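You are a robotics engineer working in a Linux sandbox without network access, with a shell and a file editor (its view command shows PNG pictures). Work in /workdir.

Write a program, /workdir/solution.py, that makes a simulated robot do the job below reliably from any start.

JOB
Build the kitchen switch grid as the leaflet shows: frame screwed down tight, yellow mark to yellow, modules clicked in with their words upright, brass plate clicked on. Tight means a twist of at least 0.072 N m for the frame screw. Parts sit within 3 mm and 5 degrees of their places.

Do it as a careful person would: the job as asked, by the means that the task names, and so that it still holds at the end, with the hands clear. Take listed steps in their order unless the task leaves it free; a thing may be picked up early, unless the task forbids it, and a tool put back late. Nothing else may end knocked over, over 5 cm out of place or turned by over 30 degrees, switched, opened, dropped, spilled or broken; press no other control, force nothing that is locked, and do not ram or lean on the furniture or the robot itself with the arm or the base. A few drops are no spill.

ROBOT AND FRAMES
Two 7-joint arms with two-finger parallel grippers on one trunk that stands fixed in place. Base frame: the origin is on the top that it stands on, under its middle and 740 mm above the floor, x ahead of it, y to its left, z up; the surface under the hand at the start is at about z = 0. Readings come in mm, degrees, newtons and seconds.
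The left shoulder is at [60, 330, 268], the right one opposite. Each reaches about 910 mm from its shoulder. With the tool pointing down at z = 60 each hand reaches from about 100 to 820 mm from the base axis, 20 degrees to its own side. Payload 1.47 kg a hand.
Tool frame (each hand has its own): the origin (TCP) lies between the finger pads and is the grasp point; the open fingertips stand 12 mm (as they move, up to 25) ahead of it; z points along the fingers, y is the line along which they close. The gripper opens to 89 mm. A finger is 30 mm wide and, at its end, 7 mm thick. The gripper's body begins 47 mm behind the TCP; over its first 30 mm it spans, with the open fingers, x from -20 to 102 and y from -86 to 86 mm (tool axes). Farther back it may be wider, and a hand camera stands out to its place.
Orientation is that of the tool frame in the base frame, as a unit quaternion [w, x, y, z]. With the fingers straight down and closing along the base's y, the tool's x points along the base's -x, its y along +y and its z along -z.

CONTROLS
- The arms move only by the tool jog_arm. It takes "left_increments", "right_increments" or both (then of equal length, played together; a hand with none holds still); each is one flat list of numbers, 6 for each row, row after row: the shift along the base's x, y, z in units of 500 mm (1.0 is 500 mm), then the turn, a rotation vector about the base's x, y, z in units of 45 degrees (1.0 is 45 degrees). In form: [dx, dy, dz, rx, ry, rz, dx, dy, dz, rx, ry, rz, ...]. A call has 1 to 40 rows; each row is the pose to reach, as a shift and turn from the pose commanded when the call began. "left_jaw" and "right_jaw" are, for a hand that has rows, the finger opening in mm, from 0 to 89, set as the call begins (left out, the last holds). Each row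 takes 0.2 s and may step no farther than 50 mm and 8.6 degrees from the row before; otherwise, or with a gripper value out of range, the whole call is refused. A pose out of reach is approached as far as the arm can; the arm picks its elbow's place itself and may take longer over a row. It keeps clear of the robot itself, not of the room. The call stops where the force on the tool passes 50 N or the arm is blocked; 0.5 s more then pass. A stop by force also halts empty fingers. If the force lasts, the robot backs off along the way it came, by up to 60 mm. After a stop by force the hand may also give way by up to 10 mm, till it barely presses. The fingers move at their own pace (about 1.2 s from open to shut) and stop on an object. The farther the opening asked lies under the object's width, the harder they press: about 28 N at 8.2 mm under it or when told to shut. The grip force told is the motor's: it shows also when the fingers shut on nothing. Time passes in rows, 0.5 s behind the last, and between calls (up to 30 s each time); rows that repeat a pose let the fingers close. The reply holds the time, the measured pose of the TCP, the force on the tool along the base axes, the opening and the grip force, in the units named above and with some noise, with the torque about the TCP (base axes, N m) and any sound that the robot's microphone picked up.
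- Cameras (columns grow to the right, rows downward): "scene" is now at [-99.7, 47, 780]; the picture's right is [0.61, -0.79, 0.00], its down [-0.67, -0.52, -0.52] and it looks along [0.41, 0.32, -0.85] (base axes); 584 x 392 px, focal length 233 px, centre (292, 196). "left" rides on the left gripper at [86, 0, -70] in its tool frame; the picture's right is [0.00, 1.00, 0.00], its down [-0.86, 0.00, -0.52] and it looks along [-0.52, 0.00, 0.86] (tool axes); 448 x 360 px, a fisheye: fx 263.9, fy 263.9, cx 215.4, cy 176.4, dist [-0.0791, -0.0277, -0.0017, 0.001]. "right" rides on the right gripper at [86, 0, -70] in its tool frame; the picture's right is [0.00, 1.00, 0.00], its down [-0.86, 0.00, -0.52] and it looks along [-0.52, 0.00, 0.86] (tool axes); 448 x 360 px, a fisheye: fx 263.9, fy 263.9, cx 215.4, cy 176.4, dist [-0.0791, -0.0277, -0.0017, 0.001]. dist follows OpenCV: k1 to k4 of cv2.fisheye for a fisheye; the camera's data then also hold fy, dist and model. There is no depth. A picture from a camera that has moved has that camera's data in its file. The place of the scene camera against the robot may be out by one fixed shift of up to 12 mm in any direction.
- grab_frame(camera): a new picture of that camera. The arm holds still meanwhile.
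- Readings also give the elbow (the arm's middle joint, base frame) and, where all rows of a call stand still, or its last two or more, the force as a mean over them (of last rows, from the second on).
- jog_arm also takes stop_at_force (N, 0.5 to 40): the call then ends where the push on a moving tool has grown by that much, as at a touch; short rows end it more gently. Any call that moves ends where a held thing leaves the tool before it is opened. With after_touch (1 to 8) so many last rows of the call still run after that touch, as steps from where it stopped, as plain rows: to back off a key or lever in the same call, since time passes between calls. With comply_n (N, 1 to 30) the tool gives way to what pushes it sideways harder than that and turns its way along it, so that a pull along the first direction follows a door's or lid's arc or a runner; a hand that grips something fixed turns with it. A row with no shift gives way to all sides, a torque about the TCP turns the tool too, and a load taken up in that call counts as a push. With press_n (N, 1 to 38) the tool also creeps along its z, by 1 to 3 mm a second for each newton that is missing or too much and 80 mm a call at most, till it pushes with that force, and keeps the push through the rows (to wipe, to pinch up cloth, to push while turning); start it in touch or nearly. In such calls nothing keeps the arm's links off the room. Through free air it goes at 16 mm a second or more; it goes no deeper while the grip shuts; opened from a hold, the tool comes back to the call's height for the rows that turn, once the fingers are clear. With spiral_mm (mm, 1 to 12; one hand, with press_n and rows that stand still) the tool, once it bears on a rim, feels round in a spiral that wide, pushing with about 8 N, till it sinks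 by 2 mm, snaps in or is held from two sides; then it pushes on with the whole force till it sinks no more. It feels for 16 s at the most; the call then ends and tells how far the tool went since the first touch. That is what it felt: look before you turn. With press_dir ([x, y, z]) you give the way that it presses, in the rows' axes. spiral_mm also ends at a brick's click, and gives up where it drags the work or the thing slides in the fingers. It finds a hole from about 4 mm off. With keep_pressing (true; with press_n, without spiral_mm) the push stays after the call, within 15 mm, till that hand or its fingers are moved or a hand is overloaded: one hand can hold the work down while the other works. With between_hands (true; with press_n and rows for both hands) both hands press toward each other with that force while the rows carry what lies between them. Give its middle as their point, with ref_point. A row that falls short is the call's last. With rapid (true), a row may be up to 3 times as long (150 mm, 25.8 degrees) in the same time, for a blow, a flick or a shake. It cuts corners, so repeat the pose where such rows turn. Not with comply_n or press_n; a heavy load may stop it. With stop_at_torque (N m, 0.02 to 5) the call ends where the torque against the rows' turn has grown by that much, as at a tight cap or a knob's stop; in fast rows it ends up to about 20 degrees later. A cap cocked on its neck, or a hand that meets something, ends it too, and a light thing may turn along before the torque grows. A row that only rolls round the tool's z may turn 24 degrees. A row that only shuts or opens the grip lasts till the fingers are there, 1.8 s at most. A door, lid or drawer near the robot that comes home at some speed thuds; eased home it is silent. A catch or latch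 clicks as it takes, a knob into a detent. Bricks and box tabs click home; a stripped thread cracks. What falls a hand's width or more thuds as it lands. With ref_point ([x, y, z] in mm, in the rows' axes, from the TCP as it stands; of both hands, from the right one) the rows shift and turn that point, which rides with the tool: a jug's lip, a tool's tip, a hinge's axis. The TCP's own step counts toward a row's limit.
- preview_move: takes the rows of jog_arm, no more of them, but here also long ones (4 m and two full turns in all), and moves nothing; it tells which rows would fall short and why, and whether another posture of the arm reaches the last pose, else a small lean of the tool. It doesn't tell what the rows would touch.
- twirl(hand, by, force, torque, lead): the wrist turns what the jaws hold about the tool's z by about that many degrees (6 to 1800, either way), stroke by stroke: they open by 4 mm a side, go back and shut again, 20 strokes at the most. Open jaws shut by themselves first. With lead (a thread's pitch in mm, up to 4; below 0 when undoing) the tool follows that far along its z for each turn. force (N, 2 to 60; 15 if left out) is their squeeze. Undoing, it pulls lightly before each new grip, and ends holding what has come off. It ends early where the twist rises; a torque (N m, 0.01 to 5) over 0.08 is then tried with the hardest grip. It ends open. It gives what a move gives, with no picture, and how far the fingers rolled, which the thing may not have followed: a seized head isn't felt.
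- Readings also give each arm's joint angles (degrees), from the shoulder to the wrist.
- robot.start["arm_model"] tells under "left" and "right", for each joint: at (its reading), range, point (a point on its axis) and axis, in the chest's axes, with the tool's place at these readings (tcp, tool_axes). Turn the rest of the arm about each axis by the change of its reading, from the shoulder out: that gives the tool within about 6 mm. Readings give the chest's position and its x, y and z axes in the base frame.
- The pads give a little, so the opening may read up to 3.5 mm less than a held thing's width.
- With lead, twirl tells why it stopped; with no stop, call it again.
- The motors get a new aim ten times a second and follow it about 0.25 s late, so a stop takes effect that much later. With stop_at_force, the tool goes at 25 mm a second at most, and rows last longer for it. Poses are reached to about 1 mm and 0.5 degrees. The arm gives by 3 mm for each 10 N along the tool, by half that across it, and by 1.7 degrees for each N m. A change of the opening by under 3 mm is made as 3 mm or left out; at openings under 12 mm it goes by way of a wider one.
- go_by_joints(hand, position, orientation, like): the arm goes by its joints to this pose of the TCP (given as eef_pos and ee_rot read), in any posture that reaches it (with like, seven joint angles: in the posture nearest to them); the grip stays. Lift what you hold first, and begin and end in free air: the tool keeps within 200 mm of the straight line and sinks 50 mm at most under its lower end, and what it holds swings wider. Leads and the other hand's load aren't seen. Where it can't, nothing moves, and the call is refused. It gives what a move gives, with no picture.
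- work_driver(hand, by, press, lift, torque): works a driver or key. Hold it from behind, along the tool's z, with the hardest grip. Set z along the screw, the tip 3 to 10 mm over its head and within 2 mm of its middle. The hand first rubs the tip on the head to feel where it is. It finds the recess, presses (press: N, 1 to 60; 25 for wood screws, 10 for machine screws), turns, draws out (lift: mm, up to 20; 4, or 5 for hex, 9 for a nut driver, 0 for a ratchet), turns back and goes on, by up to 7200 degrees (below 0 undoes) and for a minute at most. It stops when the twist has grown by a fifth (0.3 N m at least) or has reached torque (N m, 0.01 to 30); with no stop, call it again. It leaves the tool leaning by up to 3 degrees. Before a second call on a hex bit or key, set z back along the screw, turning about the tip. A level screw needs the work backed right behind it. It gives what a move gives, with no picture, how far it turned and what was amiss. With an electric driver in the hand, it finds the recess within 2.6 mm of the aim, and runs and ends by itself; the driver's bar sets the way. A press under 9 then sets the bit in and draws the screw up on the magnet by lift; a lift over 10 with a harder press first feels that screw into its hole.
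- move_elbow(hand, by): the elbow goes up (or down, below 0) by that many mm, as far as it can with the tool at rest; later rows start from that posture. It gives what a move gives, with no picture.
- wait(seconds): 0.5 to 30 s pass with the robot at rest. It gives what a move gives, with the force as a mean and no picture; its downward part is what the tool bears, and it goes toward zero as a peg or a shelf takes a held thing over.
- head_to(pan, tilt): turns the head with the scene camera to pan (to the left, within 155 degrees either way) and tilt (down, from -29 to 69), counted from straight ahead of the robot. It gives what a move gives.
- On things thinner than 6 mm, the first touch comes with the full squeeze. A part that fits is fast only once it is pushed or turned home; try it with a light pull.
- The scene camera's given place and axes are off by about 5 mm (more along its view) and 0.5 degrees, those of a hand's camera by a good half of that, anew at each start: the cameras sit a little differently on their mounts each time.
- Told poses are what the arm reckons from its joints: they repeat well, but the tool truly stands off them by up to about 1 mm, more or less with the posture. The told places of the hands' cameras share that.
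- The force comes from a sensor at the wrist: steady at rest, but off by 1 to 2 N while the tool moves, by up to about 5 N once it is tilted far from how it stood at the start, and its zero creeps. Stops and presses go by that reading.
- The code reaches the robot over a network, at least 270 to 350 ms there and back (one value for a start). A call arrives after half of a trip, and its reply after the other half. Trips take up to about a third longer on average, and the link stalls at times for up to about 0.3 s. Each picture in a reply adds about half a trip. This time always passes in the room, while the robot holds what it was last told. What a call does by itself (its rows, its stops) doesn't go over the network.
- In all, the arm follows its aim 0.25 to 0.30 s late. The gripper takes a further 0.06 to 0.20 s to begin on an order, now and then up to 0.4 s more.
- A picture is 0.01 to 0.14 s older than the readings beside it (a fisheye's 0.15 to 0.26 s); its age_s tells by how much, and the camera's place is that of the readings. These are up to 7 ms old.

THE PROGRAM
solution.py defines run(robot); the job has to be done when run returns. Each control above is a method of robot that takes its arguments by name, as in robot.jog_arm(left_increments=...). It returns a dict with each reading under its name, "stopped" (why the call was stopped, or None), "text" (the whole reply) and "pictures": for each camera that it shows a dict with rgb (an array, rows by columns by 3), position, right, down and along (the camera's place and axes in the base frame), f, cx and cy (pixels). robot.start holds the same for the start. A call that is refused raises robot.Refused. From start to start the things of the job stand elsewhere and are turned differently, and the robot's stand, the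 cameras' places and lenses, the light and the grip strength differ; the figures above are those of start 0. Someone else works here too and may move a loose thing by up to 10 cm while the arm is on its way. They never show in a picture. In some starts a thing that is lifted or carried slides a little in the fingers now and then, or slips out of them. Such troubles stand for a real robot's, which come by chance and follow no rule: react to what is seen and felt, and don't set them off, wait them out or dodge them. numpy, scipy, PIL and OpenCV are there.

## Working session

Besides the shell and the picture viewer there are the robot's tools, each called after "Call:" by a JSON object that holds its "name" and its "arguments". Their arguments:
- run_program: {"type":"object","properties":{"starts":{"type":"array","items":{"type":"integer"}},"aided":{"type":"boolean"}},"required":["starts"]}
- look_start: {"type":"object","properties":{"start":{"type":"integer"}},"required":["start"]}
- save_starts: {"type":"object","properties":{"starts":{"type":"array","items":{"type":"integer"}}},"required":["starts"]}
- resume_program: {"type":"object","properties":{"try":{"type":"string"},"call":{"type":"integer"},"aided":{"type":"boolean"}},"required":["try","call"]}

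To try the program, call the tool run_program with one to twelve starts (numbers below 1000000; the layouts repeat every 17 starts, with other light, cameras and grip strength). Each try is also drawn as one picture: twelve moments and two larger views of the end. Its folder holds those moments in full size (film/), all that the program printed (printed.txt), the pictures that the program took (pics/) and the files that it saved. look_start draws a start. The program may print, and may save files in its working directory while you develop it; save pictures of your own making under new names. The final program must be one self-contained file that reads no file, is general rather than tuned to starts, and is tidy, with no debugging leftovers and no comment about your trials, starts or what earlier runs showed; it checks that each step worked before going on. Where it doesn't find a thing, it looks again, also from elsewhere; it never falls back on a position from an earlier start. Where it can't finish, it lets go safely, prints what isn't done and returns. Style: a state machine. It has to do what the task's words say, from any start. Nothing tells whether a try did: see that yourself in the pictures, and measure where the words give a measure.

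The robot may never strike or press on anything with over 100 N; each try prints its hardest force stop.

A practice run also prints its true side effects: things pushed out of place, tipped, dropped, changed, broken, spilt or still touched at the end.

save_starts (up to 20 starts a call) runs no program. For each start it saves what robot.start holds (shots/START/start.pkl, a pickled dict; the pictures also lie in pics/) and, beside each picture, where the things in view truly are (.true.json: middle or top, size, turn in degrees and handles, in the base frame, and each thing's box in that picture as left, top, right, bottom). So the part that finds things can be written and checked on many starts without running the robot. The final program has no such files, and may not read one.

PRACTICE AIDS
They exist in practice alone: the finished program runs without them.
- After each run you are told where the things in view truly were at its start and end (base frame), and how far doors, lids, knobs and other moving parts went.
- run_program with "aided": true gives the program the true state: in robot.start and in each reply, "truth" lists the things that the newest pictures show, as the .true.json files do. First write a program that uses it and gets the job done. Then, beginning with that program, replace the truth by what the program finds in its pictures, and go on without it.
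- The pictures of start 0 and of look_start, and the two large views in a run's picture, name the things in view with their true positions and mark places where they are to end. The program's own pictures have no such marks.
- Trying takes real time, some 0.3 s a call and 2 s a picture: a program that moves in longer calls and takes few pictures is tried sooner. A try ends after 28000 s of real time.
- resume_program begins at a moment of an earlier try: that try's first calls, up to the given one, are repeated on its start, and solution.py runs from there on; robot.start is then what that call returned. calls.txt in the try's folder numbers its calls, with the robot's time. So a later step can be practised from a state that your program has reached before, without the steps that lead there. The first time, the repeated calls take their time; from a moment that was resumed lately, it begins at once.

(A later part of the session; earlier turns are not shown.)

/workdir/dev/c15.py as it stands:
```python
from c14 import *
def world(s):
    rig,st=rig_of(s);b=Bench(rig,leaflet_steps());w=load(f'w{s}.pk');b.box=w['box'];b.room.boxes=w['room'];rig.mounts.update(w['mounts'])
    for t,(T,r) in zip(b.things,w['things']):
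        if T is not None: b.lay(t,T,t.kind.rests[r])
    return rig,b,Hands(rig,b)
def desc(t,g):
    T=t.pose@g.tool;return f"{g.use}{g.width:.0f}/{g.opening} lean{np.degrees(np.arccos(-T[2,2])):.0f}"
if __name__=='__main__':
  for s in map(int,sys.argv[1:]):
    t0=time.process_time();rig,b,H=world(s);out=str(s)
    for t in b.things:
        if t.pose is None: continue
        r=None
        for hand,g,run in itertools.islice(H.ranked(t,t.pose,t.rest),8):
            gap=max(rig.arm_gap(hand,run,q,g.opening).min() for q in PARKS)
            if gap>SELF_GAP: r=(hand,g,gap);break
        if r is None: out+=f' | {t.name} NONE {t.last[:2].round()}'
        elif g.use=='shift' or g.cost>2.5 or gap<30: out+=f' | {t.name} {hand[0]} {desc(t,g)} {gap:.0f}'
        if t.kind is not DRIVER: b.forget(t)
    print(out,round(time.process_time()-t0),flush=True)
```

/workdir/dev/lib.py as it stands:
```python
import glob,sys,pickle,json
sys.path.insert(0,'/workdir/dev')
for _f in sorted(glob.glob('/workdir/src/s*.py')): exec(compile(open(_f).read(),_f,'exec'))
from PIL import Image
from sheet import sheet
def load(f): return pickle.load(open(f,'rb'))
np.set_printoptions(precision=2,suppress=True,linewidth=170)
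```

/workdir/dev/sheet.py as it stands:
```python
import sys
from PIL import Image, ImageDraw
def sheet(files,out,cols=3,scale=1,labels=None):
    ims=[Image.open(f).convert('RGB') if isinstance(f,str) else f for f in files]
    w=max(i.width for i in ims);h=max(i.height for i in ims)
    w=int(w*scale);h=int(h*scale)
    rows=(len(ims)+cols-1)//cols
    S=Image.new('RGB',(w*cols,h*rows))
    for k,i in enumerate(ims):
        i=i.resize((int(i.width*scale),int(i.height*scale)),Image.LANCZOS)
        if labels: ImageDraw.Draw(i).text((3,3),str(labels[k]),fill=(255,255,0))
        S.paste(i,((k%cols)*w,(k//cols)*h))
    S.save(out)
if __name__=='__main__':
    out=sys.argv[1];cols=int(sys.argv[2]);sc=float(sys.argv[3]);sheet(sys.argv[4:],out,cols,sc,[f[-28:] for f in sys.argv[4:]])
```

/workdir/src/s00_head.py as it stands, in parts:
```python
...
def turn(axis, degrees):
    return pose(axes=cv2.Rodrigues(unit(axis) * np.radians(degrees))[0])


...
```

```bash
cd /workdir; ls runs/027_start1 | head -20; ls runs/027_start1 | wc -l; cat dev/data.py dev/c16.py; for s in 1 2 4 5 8 13; do echo "#### $s"; cat runs/027_start$s/printed.txt | cut -c1-200 | tail -22; done
```

```text
calls.txt
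film
film.png
log.txt
pics
printed.txt
s0000_find_box.st
s0001_survey.st
s0048_pick_frame.st
s0055_fit_frame.st
s0067_pick_leftscrew.st
s0076_hand_over_leftscrew.st
s0086_fit_leftscrew.st
s0101_pick_rightscrew.st
s0109_hand_over_rightscrew.st
s0119_recover_rightscrew.st
s0120_hand_over_rightscrew.st
s0120_recover_rightscrew.st
s0121_shift_rightscrew.st
s0127_pick_rightscrew.st
126
from lib import *
import lay,time
class R:
    Refused=Exception
    def __init__(s,st): s.start=st
def rig_of(s):
    st=load(f'/workdir/shots/{s}/start.pkl');return Rig(R(st)),st
def view_of(rig,f):
    d=load(f);rig.now=d['read'];v=View(rig,d['cam'],d);v.rgb=d['rgb'];v.truth=d.get('truth');v.f=f;v.tool={h:rig.tool(h) for h in HANDS};v.w={h:rig.width(h) for h in HANDS};return v
def start_views(rig,st):
    rig.now=st;out=[]
    for c in ('scene','left','right'):
        v=View(rig,c,st['pictures'][c]);v.rgb=st['pictures'][c]['rgb'];out.append(v)
    return out
def views(rig,s,tag): return [view_of(rig,f) for f in sorted(glob.glob(f'/workdir/sv/{s}/*{tag}.pkl'))]
_T={}
def truth(s):
    if s not in _T:
        out={(t['name'],tuple(t['centre'])):t for t in lay.things(s)}
        for f in glob.glob(f'/workdir/sv/{s}/*survey.pkl'):
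            for t in load(f)['truth']: out[(t['name'],tuple(t['centre']))]=t
        _T[s]=list(out.values())
    return _T[s]
def tt(s,name): return [t for t in truth(s) if name in t['name']]
def tpose(t): return flat(*t['centre'][:2],t['yaw'])
def tbox(s): return tpose(tt(s,'screw block')[0])@shift(-215,-75)
def draw(v,items,sc=3,crop=None,col=(0,255,0)):
    im=cv2.resize(v.rgb,None,fx=sc,fy=sc,interpolation=cv2.INTER_CUBIC);U=[]
    for sh,T in items:
        u=v.project(apply(T,sh.edges(v,T)[0]));U.append(u)
        for p in u: cv2.circle(im,tuple(np.int32((p+.5)*sc*16-8)),14,col,-1,cv2.LINE_AA,4)
    if crop is not None:
        c=v.project(items[0][1][:3,3]);im=cv2.getRectSubPix(im,(int(2*crop*sc),)*2,tuple(map(float,(c+.5)*sc)))
    im=Image.fromarray(im);return im.rotate(180) if v.camera!='scene' else im
def ortho(v,T,hw,hh,res):
    u=span(-hw,hw,res);w=span(-hh,hh,res)[::-1]
    P=np.stack([*np.meshgrid(u,w),np.zeros((len(w),len(u)))],-1)
    uv=v.project(apply(T,P)).astype(np.float32);return cv2.remap(v.rgb,uv[...,0],uv[...,1],cv2.INTER_CUBIC)
def err(A,B):
    D=inverse(B)@A;return np.r_[D[:3,3],np.degrees(Rotation.from_matrix(D[:3,:3]).as_rotvec())]
from c15 import *
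rig,b,H=world(1)
def old(f):
    d=load(f'../runs/{f}.pkl');rig.now=d['read'];v=View(rig,d['cam'],d);v.rgb=d['rgb'];return v
T={t.name:t for t in b.things};ims=[]
def go(name,hand,grip,fs,over,flip=False):
    t=T[name];H.hold(t,hand,grip);V=[old(f) for f in fs];t0=time.process_time()
    try: offs=b.measure_held(t,V,over)
    except Trouble as e: print(name,e);return
    P=V[0].tools[hand]@t.in_hand
    Ps=[o@inverse(offs[0])@P for o in offs]
    print(name,err(t.in_hand@grip.tool,pose()),[(apply(o,P[:3,3])-P[:3,3]) for o in offs],[round(likeness(t.kind.shape,[v],p)[0],2) for v,p in zip(V,Ps)],round(time.process_time()-t0,2))
    for v,p in zip(V,Ps): ims.append(draw(v,[(t.kind.shape,p)],3,50 if t.kind is not DRIVER else 130).resize((300,300)))
    rig.load[hand]=None
go('left screw','right',SCREW.rests[0].grips[0],['006_start1/025_A','006_start1/024_B'],False)
go('screwdriver','right',DRIVER.rests[0].grips[0],['013_start1/027_A','013_start1/026_B'],False)
b.frame=b.box@shift(z=62)
go('left screw','left',SCREW.holds[0],['008_start1/017_B','008_start1/018_side'],True)
go('screwdriver','left',DRIVER.holds[0],['015_start1/012_B','015_start1/013_side'],True)
go('hob switch','left',MODULE.holds[0],['019_start1/023_overhob'],True)
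go('fridge switch','left',MODULE.holds[0],['019_start1/051_overfridge'],True)
sheet(ims,'a.png',5)
#### 1
solution.py:1489: RuntimeWarning: invalid value encountered in arccos
  if np.degrees(np.arccos(-goal[2, 2])) > 20:
HAND_OVER: the fingers close to 16.8 mm on the right screw
HAND_OVER: the hands cannot pass the right screw
FIT: the left screw does not come tight
PICK: the left hand falls short by 5 mm
PICK: the left hand falls short by 5 mm
PICK: the fingers land on something at the neon
PICK: the left hand falls short by 5 mm
PICK: the fingers land on something at the neon
Not done: neon not fitted, middle fuse not fitted, right fuse not fitted, brass plate not fitted
sim 1246.3 calls 409
#### 2
solution.py:1489: RuntimeWarning: invalid value encountered in arccos
  if np.degrees(np.arccos(-goal[2, 2])) > 20:
HAND_OVER: the right screw has slid in the fingers
HAND_OVER: the right arm was stopped on its way: stopped (right hand): the held thing left the tool; the commanded pose is now the measured one
PICK: the fingers close to 0.0 mm on the right screw
PICK: the right screw is not where it was
solution.py:1863: RuntimeWarning: invalid value encountered in arccos
  _say('   grip', h, g.use, g.width, g.opening, 'lean', round(float(np.degrees(np.arccos(-T[2, 2])))), _r(thing.last)); return h, g
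self.hands.pick(self.thing)
    ~~~~~~~~~~~~~~~^^^^^^^^^^^^
  File "solution.py", line 1387, in pick
    hand, grip = self.hover(thing)
                 ~~~~~~~~~~^^^^^^^
  File "solution.py", line 1863, in _hover
    _say('   grip', h, g.use, g.width, g.opening, 'lean', round(float(np.degrees(np.arccos(-T[2, 2])))), _r(thing.last)); return h, g
                                                          ~~~~~^^^^^^^^^^^^^^^^^^^^^^^^^^^^^^^^^^^^^^^^
ValueError: cannot convert float NaN to integer

Not done: right screw not fitted, oven switch not fitted, hob switch not fitted, fridge switch not fitted, neon not fitted, middle fuse not fitted, right fuse not fitted, brass plate not fitted, left 
sim 455.6 calls 163
#### 4
solution.py:1489: RuntimeWarning: invalid value encountered in arccos
  if np.degrees(np.arccos(-goal[2, 2])) > 20:
solution.py:1863: RuntimeWarning: invalid value encountered in arccos
  _say('   grip', h, g.use, g.width, g.opening, 'lean', round(float(np.degrees(np.arccos(-T[2, 2])))), _r(thing.last)); return h, g
self.hands.pick(self.thing)
    ~~~~~~~~~~~~~~~^^^^^^^^^^^^
  File "solution.py", line 1387, in pick
    hand, grip = self.hover(thing)
                 ~~~~~~~~~~^^^^^^^
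  File "solution.py", line 1863, in _hover
    _say('   grip', h, g.use, g.width, g.opening, 'lean', round(float(np.degrees(np.arccos(-T[2, 2])))), _r(thing.last)); return h, g
                                                          ~~~~~^^^^^^^^^^^^^^^^^^^^^^^^^^^^^^^^^^^^^^^^
ValueError: cannot convert float NaN to integer

Not done: left screw not fitted, right screw not fitted, oven switch not fitted, hob switch not fitted, fridge switch not fitted, neon not fitted, middle fuse not fitted, right fuse not fitted, brass 
sim 170.2 calls 69
#### 5
solution.py:1489: RuntimeWarning: invalid value encountered in arccos
  if np.degrees(np.arccos(-goal[2, 2])) > 20:
HAND_OVER: the left screw has slid in the fingers
HAND_OVER: the fingers meet something at the left screw
HAND_OVER: the hands cannot pass the left screw
HAND_OVER: the fingers close to 14.8 mm on the left screw
FIT: the right screw does not come tight
PICK: the fingers close to 0.0 mm on the oven switch
PICK: the oven switch is not where it was
The switch grid is built.
sim 1535.5 calls 578
#### 8
PICK: the fingers land on something at the left screw
HAND_OVER: the fingers meet something at the left screw
HAND_OVER: the fingers close to 0.0 mm on the left screw
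HAND_OVER: the left screw has slid in the fingers
PICK: the left screw is not where it was
Not done: left screw not fitted, right screw not fitted, oven switch not fitted, hob switch not fitted, fridge switch not fitted, neon not fitted, middle fuse not fitted, right fuse not fitted, brass 
sim 261.5 calls 118
#### 13
solution.py:1489: RuntimeWarning: invalid value encountered in arccos
  if np.degrees(np.arccos(-goal[2, 2])) > 20:
HAND_OVER: the left screw has slid in the fingers
PICK: the left screw is not where it was
solution.py:1863: RuntimeWarning: invalid value encountered in arccos
  _say('   grip', h, g.use, g.width, g.opening, 'lean', round(float(np.degrees(np.arccos(-T[2, 2])))), _r(thing.last)); return h, g
self.hands.pick(self.thing)
    ~~~~~~~~~~~~~~~^^^^^^^^^^^^
  File "solution.py", line 1387, in pick
    hand, grip = self.hover(thing)
                 ~~~~~~~~~~^^^^^^^
  File "solution.py", line 1863, in _hover
    _say('   grip', h, g.use, g.width, g.opening, 'lean', round(float(np.degrees(np.arccos(-T[2, 2])))), _r(thing.last)); return h, g
                                                          ~~~~~^^^^^^^^^^^^^^^^^^^^^^^^^^^^^^^^^^^^^^^^
ValueError: cannot convert float NaN to integer

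Not done: left screw not fitted, right screw not fitted, oven switch not fitted, hob switch not fitted, fridge switch not fitted, neon not fitted, middle fuse not fitted, right fuse not fitted, brass 
sim 225.3 calls 99
```

```bash
cd /workdir; cat > dev/lg.sh <<'E'
#!/bin/bash
# lg.sh run from to
sed -e 's/joints allow a turn.*//' -e "s/'//g" -e 's/stopped (\(left\|right\) hand): /ST:/' -e 's/; the commanded pose is now the measured one//' -e 's/\.0\([],]\)/\1/g' -e 's/, /,/g' /workdir/runs/$1/log.txt | awk -v a=$2 -v b=$3 '{ if ($1 ~ /^[0-9]+$/) n=$1; if (n>=a && n<=b) print }' | grep -v '^ *[0-9]* t[0-9]* go_by.* w [0-9.]* *$' | cut -c1-${4:-230}
E
chmod +x dev/lg.sh; dev/lg.sh 027_start5 60 260
```

```text
  60 t141 jog_a l {press_n: 6,spiral_mm: 3,press_dir: [0,0,-1],d: [0,0,0,0,0,0]} [371.1,50.3,77.5] F [-0.8,0.5,0.7] Tz 0.01 w 40.0 stopped in row 3 (left hand): it sank and bears again,or is held from two sides; the commanded pose
  61 t143 jog_a l {left_jaw: 50,d: [0,0,0,0,0,0]} [371.3,50.2,77.5] F [-0.3,-0.3,0.2] Tz 0.01 w 49.6  left 
  62 t146 jog_a l {d: [0.9,0.1,110,0,0,0]} [372.3,50,187.9] F [-0.2,-0.1,0] Tz 0.0 w 49.6  left 
  63 snap left
== pick_leftscrew call 63 cpu 22
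  65 t151 jog_a r {right_jaw: 16,d: [0,0,0,0,0,0]} [434.3,-103.2,98.6] F [0,0.2,0.2] Tz 0.0 w 15.6  right 
   grip right pass 4 16 lean 0 [440.3,-92,3.8]
  66 snap right
   settle 0.35 rest 0 [-1.3,2,-0] 60
  67 t153 jog_a r {d: [-1.9,1.8,-49.5,0.1,-0.2,0.1]} [431.9,-101.3,49.6] F [-0.6,-0.3,0.6] Tz 0.01 w 15.6  right 
  68 t159 jog_a r {stop_at_force: 2,d: [0,0,-28,0,0,0]} [432.3,-101.2,25.1] F [-0.1,-0.3,1.1] Tz 0.01 w 15.6 stopped in row 27 (right hand): the force on the tool changed by as much as was asked; the commanded pose now  right 
  69 t160 jog_a r {d: [0,0,0.4,0,0,0]} [432.2,-101.2,25.1] F [-0.1,-0.2,0.7] Tz 0.01 w 15.6  right 
  70 t162 jog_a r {right_jaw: 0,d: [0,0,0,0,0,0]} [432.3,-101.2,25.2] F [-0.1,-0.4,1] Tz 0.01 w 4.1  right 
  71 t164 jog_a r {d: [0.5,0.3,68.6,0,0.2,-0]} [432.8,-101,94.1] F [0,0,0.4] Tz 0.0 w 4.1  right 
== hand_over_leftscrew call 71 cpu 23
  72 t167 jog_a l {left_jaw: 22,d: [0,0,0,0,0,0]} [372.2,49.9,187.7] F [-0.3,0,0.1] Tz 0.01 w 21.6  left 
  75 snap right
  76 snap left
   held vs nominal [4.1,0.1,-5.3,-0,12.3,-0] change [-2.8,0.1,-8.4,-0,12.3,0] offs [[0,0,-0,0],[-0.7,0,-0,-0.01]] like [0.17,0.19]
!! TROUBLE Askew the left screw has slid in the fingers
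== recover_leftscrew call 76 cpu 24
  77 t174 wait r {seconds: 0.5} [279.6,-20.9,142.8] F [0.2,2.5,0.2] Tz 0.02 w 4.1  
== shift_leftscrew call 77 cpu 24
  79 t180 jog_a r {d: [9.5,-0.1,-54,-0,0.1,0.1]} [308.7,-151.3,34.9] F [-0.3,-0.7,0.9] Tz 0.03 w 4.1  right 
  80 t183 jog_a r {stop_at_force: 2.5,d: [0,0,-21,0,0,0]} [308.9,-151,27] F [-0.2,-0.6,1.1] Tz 0.03 w 4.1 stopped in row 7 (right hand): the force on the tool changed by as much as was asked; the commanded pose now l right 
  81 t184 jog_a r {right_jaw: 16,d: [0,0,0,0,0,0]} [309.1,-150.8,27.5] F [0.6,0.7,3] Tz 0.02 w 15.6  right 
  82 t186 jog_a r {d: [-15.9,0.2,73.7,0,0,0]} [292.7,-150.4,101.2] F [-0.3,-0.8,0.5] Tz 0.03 w 16.0  right 
== pick_leftscrew call 82 cpu 24
  84 t190 jog_a r {right_jaw: 16,d: [0,0,0,0,0,0]} [303.6,-150.1,98.7] F [0,0.1,0.1] Tz 0.0 w 16.0  right 
   grip right pass 4 16 lean 0 [316.5,-150.4,3.8]
  85 snap right
   settle 0.3 rest 0 [10.9,-1.8,0] 2
  86 t191 jog_a r {d: [11,-2.8,0.4,-0.1,0.1,2.5]} [314.9,-153.5,98.8] F [-0.1,0,-0.1] Tz 0.01 w 16.0  right 
  87 t193 jog_a r {d: [0,0,-50,0,0,0]} [315.1,-153.1,49.5] F [-0.1,-0.3,0] Tz 0.01 w 16.0  right 
  88 t199 jog_a r {stop_at_force: 2,d: [0,0,-28,0,0,0]} [314.7,-152.9,25.1] F [0.2,-0.3,0.2] Tz 0.01 w 16.0 stopped in row 27 (right hand): the force on the tool changed by as much as was asked; the commanded pose now  right 
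  89 t200 jog_a r {d: [0,0,0.4,0,0,0]} [314.6,-153,25.1] F [0.2,-0.3,-0.1] Tz 0.02 w 16.0  right 
  90 t202 jog_a r {right_jaw: 0,d: [0,0,0,0,0,0]} [314.7,-152.9,25.4] F [0,-0.3,0.8] Tz 0.01 w 4.1  right 
  91 t204 jog_a r {d: [0.1,0.1,68.6,-0.1,-0,0.2]} [314.8,-153.3,94.1] F [-0.1,0,-0.1] Tz 0.01 w 4.1  right 
== hand_over_leftscrew call 91 cpu 25
  92 t206 jog_a l {left_jaw: 22,d: [0,0,0,0,0,0]} [280,70.4,213.6] F [-0.3,0.2,-0.1] Tz 0.03 w 21.6  left 
  95 snap right
  96 snap left
   held vs nominal [3.5,-0.1,10.5,-0,-25.3,0.1] change [1.1,-0.1,2.9,0.1,-25.3,0] offs [[0,0,-0,0],[1.3,0,-0,-0]] like [0.13,0.52]
  97 t215 jog_a l {d: [0.9,-36.3,12.5,24.8,0,-0.1]} [280.9,33.8,225.5] F [-0.3,-0.1,0] Tz 0.01 w 21.6  left 
  98 t219 jog_a l {stop_at_force: 4,d: [0,-18.5,-62.3,0,-0,-0]} [281.1,17.7,172.1] F [-0.7,0.9,0.5] Tz -0.03 w 21.6 stopped in row 17 (left hand): the force on the tool changed by as much as was asked (hand on the other arm);  lef
  99 t221 jog_a l {d: [-0.1,21.9,71.7,0,0,0]} [280.3,41,243.6] F [-0.2,-0.1,0.1] Tz 0.01 w 21.6  left 
  100 t222 jog_a l {d: [0.7,-1.4,0.2,-0.2,-0.1,-0.1]} [281.8,39,244] F [-0.2,0.2,0.1] Tz 0.01 w 21.6  left 
!! TROUBLE Trouble the fingers meet something at the left screw
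== recover_leftscrew call 100 cpu 25
  101 t224 wait r {seconds: 0.5} [279.3,-21.6,141.7] F [0.2,2.7,0] Tz 0.02 w 4.1  
== hand_over_leftscrew call 101 cpu 25
!! TROUBLE Askew the hands cannot pass the left screw
== recover_leftscrew call 101 cpu 25
  102 t225 wait r {seconds: 0.5} [279.3,-21.6,141.7] F [0,2.6,0] Tz 0.0 w 4.1  
== shift_leftscrew call 102 cpu 25
   REFUSED go_by_joints go_by_joints was refused: it found no way there; nothing moved
  105 t233 jog_a r {d: [-0.4,-18.8,-51,-0.1,0.2,0.2]} [315.6,-155.1,46.5] F [0,-2.3,-0.2] Tz 0.0 w 4.1  right 
  106 t236 jog_a r {stop_at_force: 2.5,d: [0,0,-21,-0,0,0]} [315.7,-154.5,32.1] F [-0.1,-2.5,0.2] Tz 0.01 w 4.1 stopped in row 12 (right hand): the force on the tool changed by as much as was asked; the commanded pose now  right 
  107 t238 jog_a r {right_jaw: 16,d: [0,0,0,0,0,0]} [315.7,-154.6,32.1] F [0,-2.5,0.2] Tz 0.01 w 16.0  right 
  108 t240 jog_a r {d: [-0.1,32,67.8,0,0,0]} [315.6,-122.6,100.7] F [0.6,-2.4,-0.1] Tz -0.04 w 16.0  right 
== pick_leftscrew call 108 cpu 26
  110 t243 jog_a r {right_jaw: 16,d: [0,0,0,0,0,0]} [316.6,-163,98.8] F [-0.1,0,-0.4] Tz 0.0 w 16.0  right 
   grip right pass 4 16 lean 0 [316.5,-150.4,3.8]
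  111 snap right
   settle 0.35 rest 0 [-1.1,-3.5,-0] 91
  112 t245 jog_a r {d: [-0.6,-3.4,0.5,0,-0.2,1.4]} [316.3,-166.5,99.9] F [-0.3,-0.1,0.2] Tz 0.01 w 16.0  right 
  113 t247 jog_a r {d: [-0,0,-50,0,0,0]} [315.7,-166.2,49.3] F [-0.2,-0.2,0.1] Tz 0.01 w 16.0  right 
  114 t253 jog_a r {stop_at_force: 2,d: [-0,0,-28,0,0,0]} [315.6,-166.1,25.2] F [-0.5,-0.1,0.2] Tz 0.01 w 16.0 stopped in row 26 (right hand): the force on the tool changed by as much as was asked; the commanded pose now  right 
  115 t254 jog_a r {d: [0,0,0.4,0,0,0]} [315.6,-166.1,25.2] F [-0.5,-0.3,0.3] Tz 0.01 w 16.0  right 
  116 t256 jog_a r {right_jaw: 0,d: [0,0,0,0,0,0]} [315.7,-166.1,25.2] F [-0.5,-0.3,0.1] Tz 0.01 w 4.1  right 
  117 t258 jog_a r {d: [0.1,-0.4,68.5,0.1,0.1,0.1]} [315.5,-166.5,94.3] F [-0.1,-0.2,0.1] Tz 0.01 w 4.1  right 
== hand_over_leftscrew call 117 cpu 26
  118 t260 jog_a l {left_jaw: 22,d: [0,0,0,0,0,0]} [363.7,505.7,295.4] F [-0.3,-0.1,0] Tz 0.0 w 21.6  left 
  121 snap right
  122 snap left
   held vs nominal [0.5,-0.2,0,0,-0,0.1] change [-0,-0.2,-0.5,0.1,-0,-0] offs [[-0,0,-0,-0],[1.8,-0.1,0,0.01]] like [0.11,0.28]
  123 t267 jog_a l {d: [2.6,-7,-7.5,-0.3,0.3,0.1]} [282.2,63.5,206.5] F [-0.3,0.1,-0.1] Tz 0.03 w 21.6  left 
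  124 t271 jog_a l {stop_at_force: 4,d: [-0.2,-43.2,-48.6,-0,-0,-0]} [281.9,20.4,157.2] F [-0.4,0.1,-0.1] Tz 0.03 w 21.6  left 
  125 t278 jog_a l {left_jaw: 0,d: [0,0,0,-0,-0,-0]} [281.8,20.6,157.2] F [-3,0,0.7] Tz -0.02 w 14.8  left 
  126 t279 jog_a l {left_jaw: 22,d: [0,0,0,-0,-0,-0]} [282.1,20.9,157.1] F [-0.4,0.2,-0.1] Tz 0.03 w 22.4  left 
  127 t281 jog_a l {d: [0.6,50.2,55.8,0.1,-0.1,0.1]} [282.6,71,213.5] F [-0.5,0.1,0] Tz 0.04 w 22.4  left 
!! TROUBLE Trouble the fingers close to 14.8 mm on the left screw
== recover_leftscrew call 127 cpu 27
  128 t282 wait r {seconds: 0.5} [280.3,-21,142.7] F [-0.3,2.4,0.1] Tz -0.02 w 4.1  
== hand_over_leftscrew call 128 cpu 27
  129 t284 jog_a l {left_jaw: 22,d: [0,0,0,0,0,0]} [282.6,70.8,213.4] F [-0.5,0.1,-0.1] Tz 0.03 w 22.4  left 
  132 snap right
  133 snap left
   held vs nominal [0.7,-0.2,-0.2,0,0.4,0.1] change [-0.1,-0.1,-0.3,0,0.4,-0] offs [[-0,0,-0,-0],[1.4,-0.2,0,0.01]] like [0.15,0.28]
  134 t288 jog_a l {d: [1.6,-6.2,-8.1,-0.5,0.1,-0]} [281.8,64.6,205.2] F [-0.3,0.2,-0.2] Tz 0.03 w 22.4  left 
  135 t293 jog_a l {stop_at_force: 4,d: [-0.2,-43.6,-48.3,-0,-0,-0]} [281.6,20.6,157.1] F [-0.2,0.3,-0.2] Tz 0.02 w 22.4  left 
  136 t295 jog_a l {left_jaw: 0,d: [0,0,0,-0,-0,-0]} [281.5,20.9,157.4] F [-1,1.1,1] Tz 0.0 w 8.8  left 
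  137 t296 jog_a r {right_jaw: 16,d: [0,0,0,0,0,0]} [280.2,-20.8,142.2] F [1.2,0.6,-0.9] Tz 0.0 w 16.0  right 
  138 t298 jog_a r {d: [-0.5,-49.4,55.8,0.1,-0.5,-0.2]} [279.6,-70.2,197.9] F [-0.3,2.3,0.3] Tz -0.02 w 16.0  right 
== fit_leftscrew call 138 cpu 27
  140 t302 jog_a l {d: [-0.2,-0.3,-28.7,-0.1,-0.1,-0.1]} [339.4,105.7,118.4] F [-0.4,-0.1,0] Tz 0.0 w 8.8  left 
  141 snap left
  142 t305 jog_a r {right_jaw: 89,d: [0,0,0,0,0,0]} [279.6,-69.9,198.4] F [-0.1,3,0.1] Tz -0.01 w 88.7  right 
  145 snap right
   held vs nominal [-0.7,-0.1,-1.1,0.1,-0.5,0] change [0.9,-0.1,1.1,-0.1,-0.5,-0] offs [[0.1,0.3,0.6,0.05],[-0.7,-0.3,0.2,0.07]] like [0.35,0.28]
  146 t314 jog_a l {d: [0.4,-0.4,-6.4,-0.5,-0.2,0]} [340,104.4,111.8] F [-0.5,-0.1,-0.1] Tz 0.0 w 8.8  left 
  147 t318 jog_a l {stop_at_force: 3,d: [0,0,-31,-0,0,0]} [340.6,105.3,89.4] F [-0.2,0,0.4] Tz 0.0 w 8.8 stopped in row 17 (left hand): the force on the tool changed by as much as was asked; the commanded pose now l left 
  148 t320 jog_a l {left_jaw: 15,d: [0,0,0,0,0,0]} [339.5,104.9,89.2] F [-0.6,-0.2,0] Tz 0.0 w 14.8  left 
  149 t321 jog_a l {d: [-0.5,0.5,2.3,0.6,0.1,0]} [339.7,105.3,91.9] F [-0.4,-0.1,0.3] Tz 0.0 w 14.8  left 
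  150 t383 twirl l {by: 900,force: 15,lead: 0.7} [340,106,88.3] F [-0.4,-0.1,0] Tz 0.0 w 34.3  fingers rolled: 860.0 strokes: 6
  151 t458 twirl l {by: 900,force: 15,lead: 0.7} [339.8,105.7,87.7] F [-0.4,0,0.4] Tz 0.0 w 14.8 it turns too hard,or the strokes slip,at about 0.10 N m fingers rolled: 890.0 strokes: 8
  152 t460 jog_a l {d: [-0.9,-0.2,40,0,0,0]} [338.9,105.8,127.6] F [-0.4,-0.1,0.2] Tz 0.0 w 14.8  left 
== pick_rightscrew call 152 cpu 28
  155 t468 jog_a r {right_jaw: 16,d: [0,0,0,0,0,0]} [359.3,-261.3,99.2] F [-0.2,0.3,0.4] Tz 0.0 w 16.0  right 
   grip right pass 4 16 lean 0 [346.5,-262.2,3.8]
  156 snap right
   settle 0.31 rest 0 [-1,-3,-0] -165
  157 t470 jog_a r {d: [-1.7,-0.6,-0.4,0.1,-0.2,11]} [357.4,-261.7,99.1] F [-0.1,0,-0.2] Tz -0.01 w 16.0  right 
  158 t472 jog_a r {d: [-0,-0,-50,0,0,0]} [357.3,-261.8,48.3] F [-0.3,0.3,-0.1] Tz 0.0 w 16.0  right 
  159 t478 jog_a r {stop_at_force: 2,d: [-0,-0,-28,0,0,0]} [357.4,-261.8,25] F [-0.2,0.2,0.3] Tz 0.0 w 16.0 stopped in row 26 (right hand): the force on the tool changed by as much as was asked; the commanded pose now  right 
  160 t479 jog_a r {d: [0,0,0.4,0,0,0]} [357.5,-261.8,25] F [-0.2,0.1,0.4] Tz 0.01 w 16.0  right 
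  161 t480 jog_a r {right_jaw: 0,d: [0,0,0,0,0,0]} [357.5,-261.8,24.9] F [-0.1,0.1,0.2] Tz 0.01 w 4.1  right 
  162 t482 jog_a r {d: [0.2,-0.1,68.6,-0,0,0.2]} [357.3,-261.9,94.4] F [0.1,0.1,-0.3] Tz -0.01 w 4.1  right 
== hand_over_rightscrew call 162 cpu 29
  163 t484 jog_a l {left_jaw: 22,d: [0,0,0,0,0,0]} [338.8,105.8,127.4] F [-0.5,-0.2,0.1] Tz 0.0 w 21.6  left 
  166 snap right
  167 snap left
   held vs nominal [-0.4,-0.2,0.6,0,0.9,0.1] change [0.9,-0.2,-0.1,0.1,0.9,-0] offs [[0,0,-0,0],[1.8,0.1,0,0.01]] like [0.07,0.3]
  168 t493 jog_a l {d: [2,-5.2,-8.4,-0.7,0.2,0.1]} [281.8,65.2,205.3] F [-0.5,0.1,-0.2] Tz 0.04 w 21.6  left 
  169 t497 jog_a l {stop_at_force: 4,d: [-0.1,-43.7,-48.1,0,-0,0]} [282,22.1,157.1] F [-0.4,0.2,0.1] Tz 0.04 w 21.6  left 
  170 t499 jog_a l {left_jaw: 0,d: [0,0,0,0,-0,0]} [281.6,22.2,157.1] F [-2.2,0.1,0.2] Tz -0.01 w 8.8  left 
  171 t501 jog_a r {right_jaw: 16,d: [0,0,0,0,0,0]} [280.1,-21.4,142.7] F [0.6,2.9,0.1] Tz 0.05 w 16.0  right 
  172 t502 jog_a r {d: [0.6,-50,56.3,-0,-0.1,-0.2]} [281,-71,198.6] F [0,2.9,0] Tz 0.0 w 16.0  right 
== fit_rightscrew call 172 cpu 29
  175 t510 jog_a l {d: [-0.7,-0.4,-28.9,-0,0.2,-0.1]} [339.5,-6.4,117.8] F [-0.4,-0.1,0] Tz 0.0 w 8.8  left 
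  176 snap left
  177 t513 jog_a r {right_jaw: 89,d: [0,0,0,0,0,0]} [363.3,-505.1,295.3] F [0.4,0.2,0.8] Tz -0.01 w 88.7  right 
  179 snap right
   held vs nominal [-0.2,-0.1,-0.9,0.1,0.9,-0] change [-0.2,-0.1,0.9,-0.1,0.9,0] offs [[0.6,0.4,0.3,0.06],[-0.6,-1.7,1.2,0.06]] like [0.27,0.17]
  180 t518 jog_a l {d: [0.7,0.2,-6.6,0.8,0.5,0.1]} [339.9,-6.6,111.6] F [-0.6,-0.2,0.2] Tz 0.0 w 8.8  left 
  181 t522 jog_a l {stop_at_force: 3,d: [0,0,-31,0,0,-0]} [340.1,-6.9,94.1] F [-0.7,0.5,0.4] Tz 0.0 w 8.8 stopped in row 14 (left hand): the force on the tool changed by as much as was asked; the commanded pose now l left 
  182 t532 jog_a l {press_n: 3,spiral_mm: 3,press_dir: [0,0,-1],d: [0,0,0,0,0,0]} [339.8,-6.1,91.1] F [0.1,-0.3,0.6] Tz 0.0 w 8.8 stopped in row 3 (left hand): it sank and bears again,or is held from two sides; the commanded pose 
  183 t533 jog_a l {left_jaw: 15,d: [0,0,0,0,0,0]} [339.8,-6.1,91.1] F [-0.3,-0.2,0.1] Tz 0.0 w 14.8  left 
  184 t535 jog_a l {d: [1.1,0,2.1,-0.2,-0.3,-0]} [341,-5.6,93.3] F [-0.3,-0.1,0.2] Tz 0.0 w 14.8  left 
  185 t547 twirl l {by: 900,force: 15,lead: 0.7} [341.2,-6.3,94.1] F [-0.6,0.2,0.1] Tz 0.0 w 12.8 it turns too hard,or the strokes slip,at about 0.01 N m fingers rolled: 11.0 strokes: 2
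  186 t549 jog_a l {d: [0.1,0.1,40,0,0,0]} [341.4,-6.5,134] F [-0.6,-0.1,0.2] Tz -0.01 w 12.8  left 
== pick_screwdriver call 186 cpu 29
  188 t555 jog_a r {right_jaw: 55,d: [0,0,0,0,0,0]} [340.7,-338.1,101.8] F [0.3,-0.2,0.5] Tz 0.01 w 54.7  right 
   grip right pass 32 55 lean 0 [316.7,-332.9,15.1]
  189 snap right
   settle 0.58 rest 0 [-4.7,0.5,-0.1] 167
  190 t557 jog_a r {d: [-4.8,0.2,0.1,0,0.1,0.5]} [336.1,-338.2,102.5] F [-0.2,0.3,0.5] Tz 0.0 w 54.7  right 
  191 t558 jog_a r {d: [-0,0,-50,0,0,0]} [336.2,-338.2,51.9] F [0.4,0,0.4] Tz 0.01 w 54.7  right 
  192 t561 jog_a r {stop_at_force: 3,d: [-0,0,-25,0,0,0]} [336,-338.2,27] F [0.3,-0.1,0.4] Tz 0.0 w 54.7  right 
  193 t563 jog_a r {right_jaw: 0,d: [0,0,0,0,0,0]} [335.9,-338.1,27.2] F [0.1,0.1,0.7] Tz 0.0 w 32.8  right 
  194 t566 jog_a r {d: [0,-0,70,0,0,0]} [336.3,-338.1,97.4] F [0.2,-0.1,-0.6] Tz -0.01 w 32.8  right 
== hand_over_screwdriver call 194 cpu 30
  195 t568 jog_a l {left_jaw: 55,d: [0,0,0,0,0,0]} [341.2,-6.5,133.8] F [-0.6,0,0.1] Tz 0.0 w 54.7  left 
  199 snap right
  200 snap left
   held vs nominal [-0.1,-0.3,-0.1,0,-1.2,-0.4] change [2.7,-1.1,0.4,-0.4,-1.2,0] offs [[0,-0,-0,-0],[1.5,-0,-0.1,-0.18]] like [0.55,0.44]
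  201 t579 jog_a l {d: [1.9,-6.9,-4.9,1.1,0,0.1]} [282.1,65.1,261.5] F [-0.4,0.5,0.2] Tz 0.04 w 54.7  left 
  202 t580 jog_a l {d: [0.1,-1.5,0.1,0.3,-0.3,0]} [281.9,63.1,262] F [-0.5,0.3,-0.1] Tz 0.05 w 54.7  left 
  203 t584 jog_a l {stop_at_force: 4,d: [0.1,-43.2,-48.6,-0,0,-0]} [282.2,20.4,213.1] F [-0.4,0.4,-0.1] Tz 0.03 w 54.7  left 
  204 t586 jog_a l {left_jaw: 0,d: [0,0,0,-0,0,-0]} [281.7,20,213] F [-3.1,1,0.5] Tz 0.01 w 33.7  left 
  205 t588 jog_a r {right_jaw: 55,d: [0,0,0,0,0,0]} [280.6,-20.3,187.9] F [0.4,2.6,0.1] Tz 0.05 w 55.3  right 
  206 t590 jog_a r {d: [0.7,-51.3,54.8,-0,0,-0.1]} [280.8,-71.4,243.2] F [0.1,2.9,0.1] Tz 0.01 w 55.3  right 
== fit_screwdriver call 206 cpu 31
  208 t594 jog_a l {d: [-0.4,-0.4,-29,-0.2,-0.1,-0.1]} [339.7,105.2,258.2] F [-0.7,-0.1,-0.7] Tz 0.0 w 33.7  left 
  209 snap left
  210 t596 jog_a r {right_jaw: 89,d: [0,0,0,0,0,0]} [281,-72.1,243.1] F [0.5,3.1,0.1] Tz 0.05 w 88.7  right 
  213 snap right
   held vs nominal [-0.2,-0.3,1.2,0.1,1.1,0] change [-3.3,-0.6,-1.2,-0.1,1.1,-0] offs [[0.8,-0.3,0.1,0.1],[-0.2,0.2,0.7,0.16]] like [0.48,0.59]
  214 t605 jog_a l {d: [0.6,-0.6,-4.7,0.9,0.6,0.1]} [340,104.9,253.4] F [-0.7,0,-0.7] Tz 0.01 w 33.7  left 
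  215 t627 work_ l {by: 2400,press: 10,lift: 4,torque: 0.2} [340.8,104.6,245.9] F [-0.6,-0.1,0.6] Tz 0.01 w 33.7 the twist has grown turned: 19.0
  216 t628 jog_a l {d: [0,0,30,0,0,0]} [340.4,105.1,275.6] F [-0.7,-0.1,-0.8] Tz 0.0 w 33.7  left 
  221 t639 jog_a l {d: [-0.1,-0.2,-29.3,0.1,0.2,0.3]} [339.7,-7.1,257.8] F [-0.6,-0.1,-0.5] Tz 0.0 w 33.7  left 
  222 snap left
  223 t642 jog_a r {right_jaw: 89,d: [0,0,0,0,0,0]} [364.2,-504.5,295.3] F [0.4,-0.1,0] Tz 0.01 w 88.7  right 
  226 snap right
   held vs nominal [0.2,-0.3,1.2,-0.2,0.7,0] change [1,1.1,0,0.3,-0.4,0] offs [[0.8,0.4,0.1,0],[-0.3,0.1,0.5,0.22]] like [0.43,0.5]
  227 t648 jog_a l {d: [0.6,0.8,-5.9,-0.2,-0.5,-0]} [340.4,-5.5,253.5] F [-0.8,-0.2,-0.7] Tz 0.0 w 33.7  left 
  228 t670 work_ l {by: 2400,press: 10,lift: 4,torque: 0.2} [339.3,-7.9,249.3] F [0,-1.7,0.7] Tz 0.15 w 33.7 the twist has grown turned: 0.0
  229 t672 jog_a l {d: [0,0,30,0,0,0]} [339.2,-7.9,279.4] F [-0.6,-0.2,-0.7] Tz 0.0 w 33.7  left 
  231 t675 jog_a l {d: [-0.6,-0.6,-29.1,0.2,-0.1,-0.1]} [339.8,-6.9,258.8] F [-0.6,-0.1,-0.5] Tz 0.01 w 33.7  left 
  232 snap left
  233 t677 jog_a r {right_jaw: 89,d: [0,0,0,0,0,0]} [253.8,-56.7,193.1] F [-1,0.5,0.8] Tz -0.05 w 88.7  right 
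  235 snap right
   held vs nominal [0.6,-0.3,1.8,-0.1,-0.7,0] change [3.8,-0.5,-0.6,-0.1,-1.4,0] offs [[1,0.2,-0,0.01],[-0.3,0.1,0.5,0.2]] like [0.4,0.52]
  236 t680 jog_a l {d: [0.7,0.5,-5.4,-1.3,-0.6,0]} [339.5,-7,253.8] F [-0.7,-0.2,-0.6] Tz 0.01 w 33.7  left 
  237 t681 jog_a l {d: [1.1,1.1,-0.2,-0.4,0.3,0.2]} [341.3,-5.3,253.3] F [-0.4,-0.3,-0.8] Tz 0.0 w 33.7  left 
  238 t730 work_ l {by: 2400,press: 10,lift: 4,torque: 0.2} [339.5,-6.9,257] F [-0.5,-0.2,-0.8] Tz -0.01 w 33.2  turned: 61.0
  239 t732 jog_a l {d: [0,0,30,0,0,0]} [339.7,-7.2,287.3] F [-0.5,-0.4,-0.6] Tz 0.0 w 33.2  left 
  242 t738 jog_a l {d: [0.8,0.3,-28.5,-0.1,0.1,0.2]} [340.8,-5.3,260.2] F [-0.7,-0.3,-0.8] Tz 0.0 w 33.2  left 
  243 snap left
  244 t740 jog_a r {right_jaw: 89,d: [0,0,0,0,0,0]} [253.8,-56.7,193.1] F [-0.8,-0.1,1.2] Tz -0.02 w 88.7  right 
  246 snap right
   held vs nominal [0.7,-0.3,1.6,-0.2,-1.6,0] change [2.7,0.2,0.3,0.1,-0.9,-0] offs [[0.9,-0,-0.1,0.02],[-0.2,0.1,0.4,0.25]] like [0.45,0.49]
  247 t743 jog_a l {d: [0.9,0.1,-6.4,-0.7,-0.5,0]} [341.2,-5.4,253.9] F [-0.5,-0.4,-0.6] Tz 0.01 w 33.2  left 
  248 t797 work_ l {by: 2400,press: 10,lift: 4,torque: 0.2} [339.3,-6,251.9] F [-0.4,-0.4,-0.7] Tz -0.01 w 33.2  turned: 948.0
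  249 t799 jog_a l {d: [0,0,30,0,0,0]} [338.7,-5.9,282.5] F [-0.6,-0.2,-0.6] Tz 0.0 w 33.2  left 
!! TROUBLE Trouble the right screw does not come tight
== recover_screwdriver call 249 cpu 33
  250 t800 wait r {seconds: 0.5} [253.8,-56.7,193.1] F [-0.1,0,1.1] Tz 0.01 w 88.7  
== fit_screwdriver call 250 cpu 33
  253 t806 jog_a l {d: [-0.1,0.2,-28.5,-0.1,-0,-0.1]} [339.3,-6,259.5] F [-0.6,-0.4,-0.6] Tz 0.01 w 33.2  left 
  254 snap left
  255 t808 jog_a r {right_jaw: 89,d: [0,0,0,0,0,0]} [253.8,-56.7,193.1] F [-0.1,-0.1,1] Tz 0.01 w 88.7  right 
  257 snap right
   held vs nominal [1.2,-0.2,1.4,0.1,-3.1,0] change [4.3,-0.9,0.3,-0.3,-1.5,-0] offs [[1.1,0,0,0.03],[-0.2,0.1,0.4,0.21]] like [0.42,0.52]
  258 t811 jog_a l {d: [0.9,0.5,-6.2,-1.5,-0.5,0]} [341.3,-4.7,253.6] F [-0.4,-0.2,-0.5] Tz 0.01 w 33.2  left 
  259 t859 work_ l {by: 2400,press: 10,lift: 4,torque: 0.2} [339.7,-9.5,245.5] F [0,-0.1,0.4] Tz -0.05 w 33.2 the twist has grown turned: 734.0
  260 t860 jog_a l {d: [0,0,30,0,0,0]} [340,-8.9,275.4] F [-0.4,-0.2,-0.7] Tz 0.01 w 33.2  left 
== hand_over_screwdriver call 260 cpu 33
```

```bash
cd /workdir/dev; cat pk.py lib.py; ls ../runs/027_start*/v*hand_over*screw.pkl | tr '\n' ' '; python3 -c "
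from lib import *
d=load('../runs/027_start5/v0076_hand_over_leftscrew.pkl');print(d['truth'])"
```

```text
import pickle,glob,sys,numpy as np,cv2
sys.path.insert(0,'/workdir/dev')
from sheet import sheet
from PIL import Image
def load(f): return pickle.load(open(f,'rb'))
def show(files,out='/workdir/dev/a.png',cols=3,sc=1.4,crop=None):
    ims=[]
    for f in files:
        d=load(f); im=Image.fromarray(d['rgb'])
        if 'dist' in d: im=im.rotate(180)
        if crop: im=im.crop(crop)
        ims.append(im)
    sheet(ims,out,cols,sc,[f.split('/')[-1] for f in files])
if __name__=='__main__':
    a=sys.argv[1:]; crop=None
    if a[2].startswith('c='): crop=tuple(map(int,a.pop(2)[2:].split(',')))
    show(a[2:],cols=int(a[0]),sc=float(a[1]),crop=crop)
import glob,sys,pickle,json
sys.path.insert(0,'/workdir/dev')
for _f in sorted(glob.glob('/workdir/src/s*.py')): exec(compile(open(_f).read(),_f,'exec'))
from PIL import Image
from sheet import sheet
def load(f): return pickle.load(open(f,'rb'))
np.set_printoptions(precision=2,suppress=True,linewidth=170)
../runs/027_start1/v0080_hand_over_leftscrew.pkl ../runs/027_start1/v0081_hand_over_leftscrew.pkl ../runs/027_start1/v0113_hand_over_rightscrew.pkl ../runs/027_start1/v0114_hand_over_rightscrew.pkl ../runs/027_start1/v0142_hand_over_rightscrew.pkl ../runs/027_start1/v0143_hand_over_rightscrew.pkl ../runs/027_start13/v0077_hand_over_leftscrew.pkl ../runs/027_start13/v0078_hand_over_leftscrew.pkl ../runs/027_start2/v0078_hand_over_leftscrew.pkl ../runs/027_start2/v0079_hand_over_leftscrew.pkl ../runs/027_start2/v0111_hand_over_rightscrew.pkl ../runs/027_start2/v0112_hand_over_rightscrew.pkl ../runs/027_start5/v0075_hand_over_leftscrew.pkl ../runs/027_start5/v0076_hand_over_leftscrew.pkl ../runs/027_start5/v0095_hand_over_leftscrew.pkl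 ../runs/027_start5/v0096_hand_over_leftscrew.pkl ../runs/027_start5/v0121_hand_over_leftscrew.pkl ../runs/027_start5/v0122_hand_over_leftscrew.pkl ../runs/027_start5/v0132_hand_over_leftscrew.pkl ../runs/027_start5/v0133_hand_over_leftscrew.pkl ../runs/027_start5/v0166_hand_over_rightscrew.pkl ../runs/027_start5/v0167_hand_over_rightscrew.pkl ../runs/027_start8/v0084_hand_over_leftscrew.pkl ../runs/027_start8/v0085_hand_over_leftscrew.pkl ../runs/027_start8/v0094_hand_over_leftscrew.pkl ../runs/027_start8/v0095_hand_over_leftscrew.pkl ../runs/027_start8/v0106_hand_over_leftscrew.pkl ../runs/027_start8/v0107_hand_over_leftscrew.pkl [{'name': 'grid frame', 'centre': [340.0, 50.0, 56.0], 'size': [146.0, 146.0, 12.0], 'yaw': -90.0, 'tilt': 0, 'foot_top_z': [50.0, 62.0]}, {'name': 'frame screw', 'centre': [281.0, 2.0, 134.0], 'size': [9.0, 9.0, 24.0], 'yaw': -68.0, 'tilt': 41, 'foot_top_z': [121.0, 146.0]}, {'name': 'oven switch', 'centre': [493.0, -20.0, 13.0], 'size': [26.0, 42.0, 38.0], 'yaw': -158.0, 'tilt': 83, 'foot_top_z': [-3.0, 28.0]}, {'name': 'hob switch', 'centre': [132.0, 109.0, 13.0], 'size': [26.0, 42.0, 38.0], 'yaw': 146.0, 'tilt': 83, 'foot_top_z': [-3.0, 28.0]}, {'name': 'fridge switch', 'centre': [279.0, -246.0, 13.0], 'size': [26.0, 42.0, 38.0], 'yaw': 176.0, 'tilt': 83, 'foot_top_z': [-3.0, 28.0]}, {'name': 'neon indicator', 'centre': [103.0, -35.0, 13.0], 'size': [26.0, 42.0, 38.0], 'yaw': -170.0, 'tilt': 83, 'foot_top_z': [-3.0, 28.0]}, {'name': 'fuse module', 'centre': [170.0, -18.0, 12.0], 'size': [26.0, 42.0, 36.0], 'yaw': -80.0, 'tilt': 83, 'foot_top_z': [-3.0, 28.0]}, {'name': 'fuse module', 'centre': [497.0, -173.0, 12.0], 'size': [26.0, 42.0, 36.0], 'yaw': -17.0, 'tilt': 83, 'foot_top_z': [-3.0, 28.0]}, {'name': 'brass cover plate', 'centre': [460.0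, 328.0, 27.0], 'size': [146.0, 146.0, 9.0], 'yaw': -87.0, 'tilt': 0, 'foot_top_z': [22.0, 31.0]}, {'name': 'screw block', 'centre': [415.0, -165.0, 10.0], 'size': [80.0, 44.0, 20.0], 'yaw': -90.0, 'tilt': 0, 'foot_top_z': [0.0, 20.0]}, {'name': 'batten rest', 'centre': [253.0, 316.0, 11.0], 'size': [114.0, 110.0, 22.0], 'yaw': -113.0, 'tilt': 0, 'foot_top_z': [0.0, 22.0]}, {'name': 'cross screwdriver', 'centre': [370.0, -345.0, 15.0], 'size': [204.0, 34.0, 31.0], 'yaw': -13.0, 'tilt': 0, 'foot_top_z': [0.0, 31.0], 'handles': [[315.0, -332.0, 15.0]]}, {'name': 'batten rest', 'centre': [460.0, 328.0, 11.0], 'size': [114.0, 110.0, 22.0], 'yaw': -87.0, 'tilt': 0, 'foot_top_z': [0.0, 22.0]}, {'name': 'leaflet', 'centre': [648.0, -137.0, 133.0], 'size': [420.0, 193.0, 265.0], 'yaw': -88.0, 'tilt': 0, 'foot_top_z': [0.0, 265.0]}]
```

```bash
cd /workdir/dev; python3 pk.py 3 1.2 ../runs/027_start5/v0076_h*.pkl ../runs/027_start5/v0096_h*.pkl ../runs/027_start5/v0122_h*.pkl ../runs/027_start5/v0075_h*.pkl ../runs/027_start8/v0085_h*.pkl ../runs/027_start1/v0114_h*.pkl
```

```text
(no output)
```

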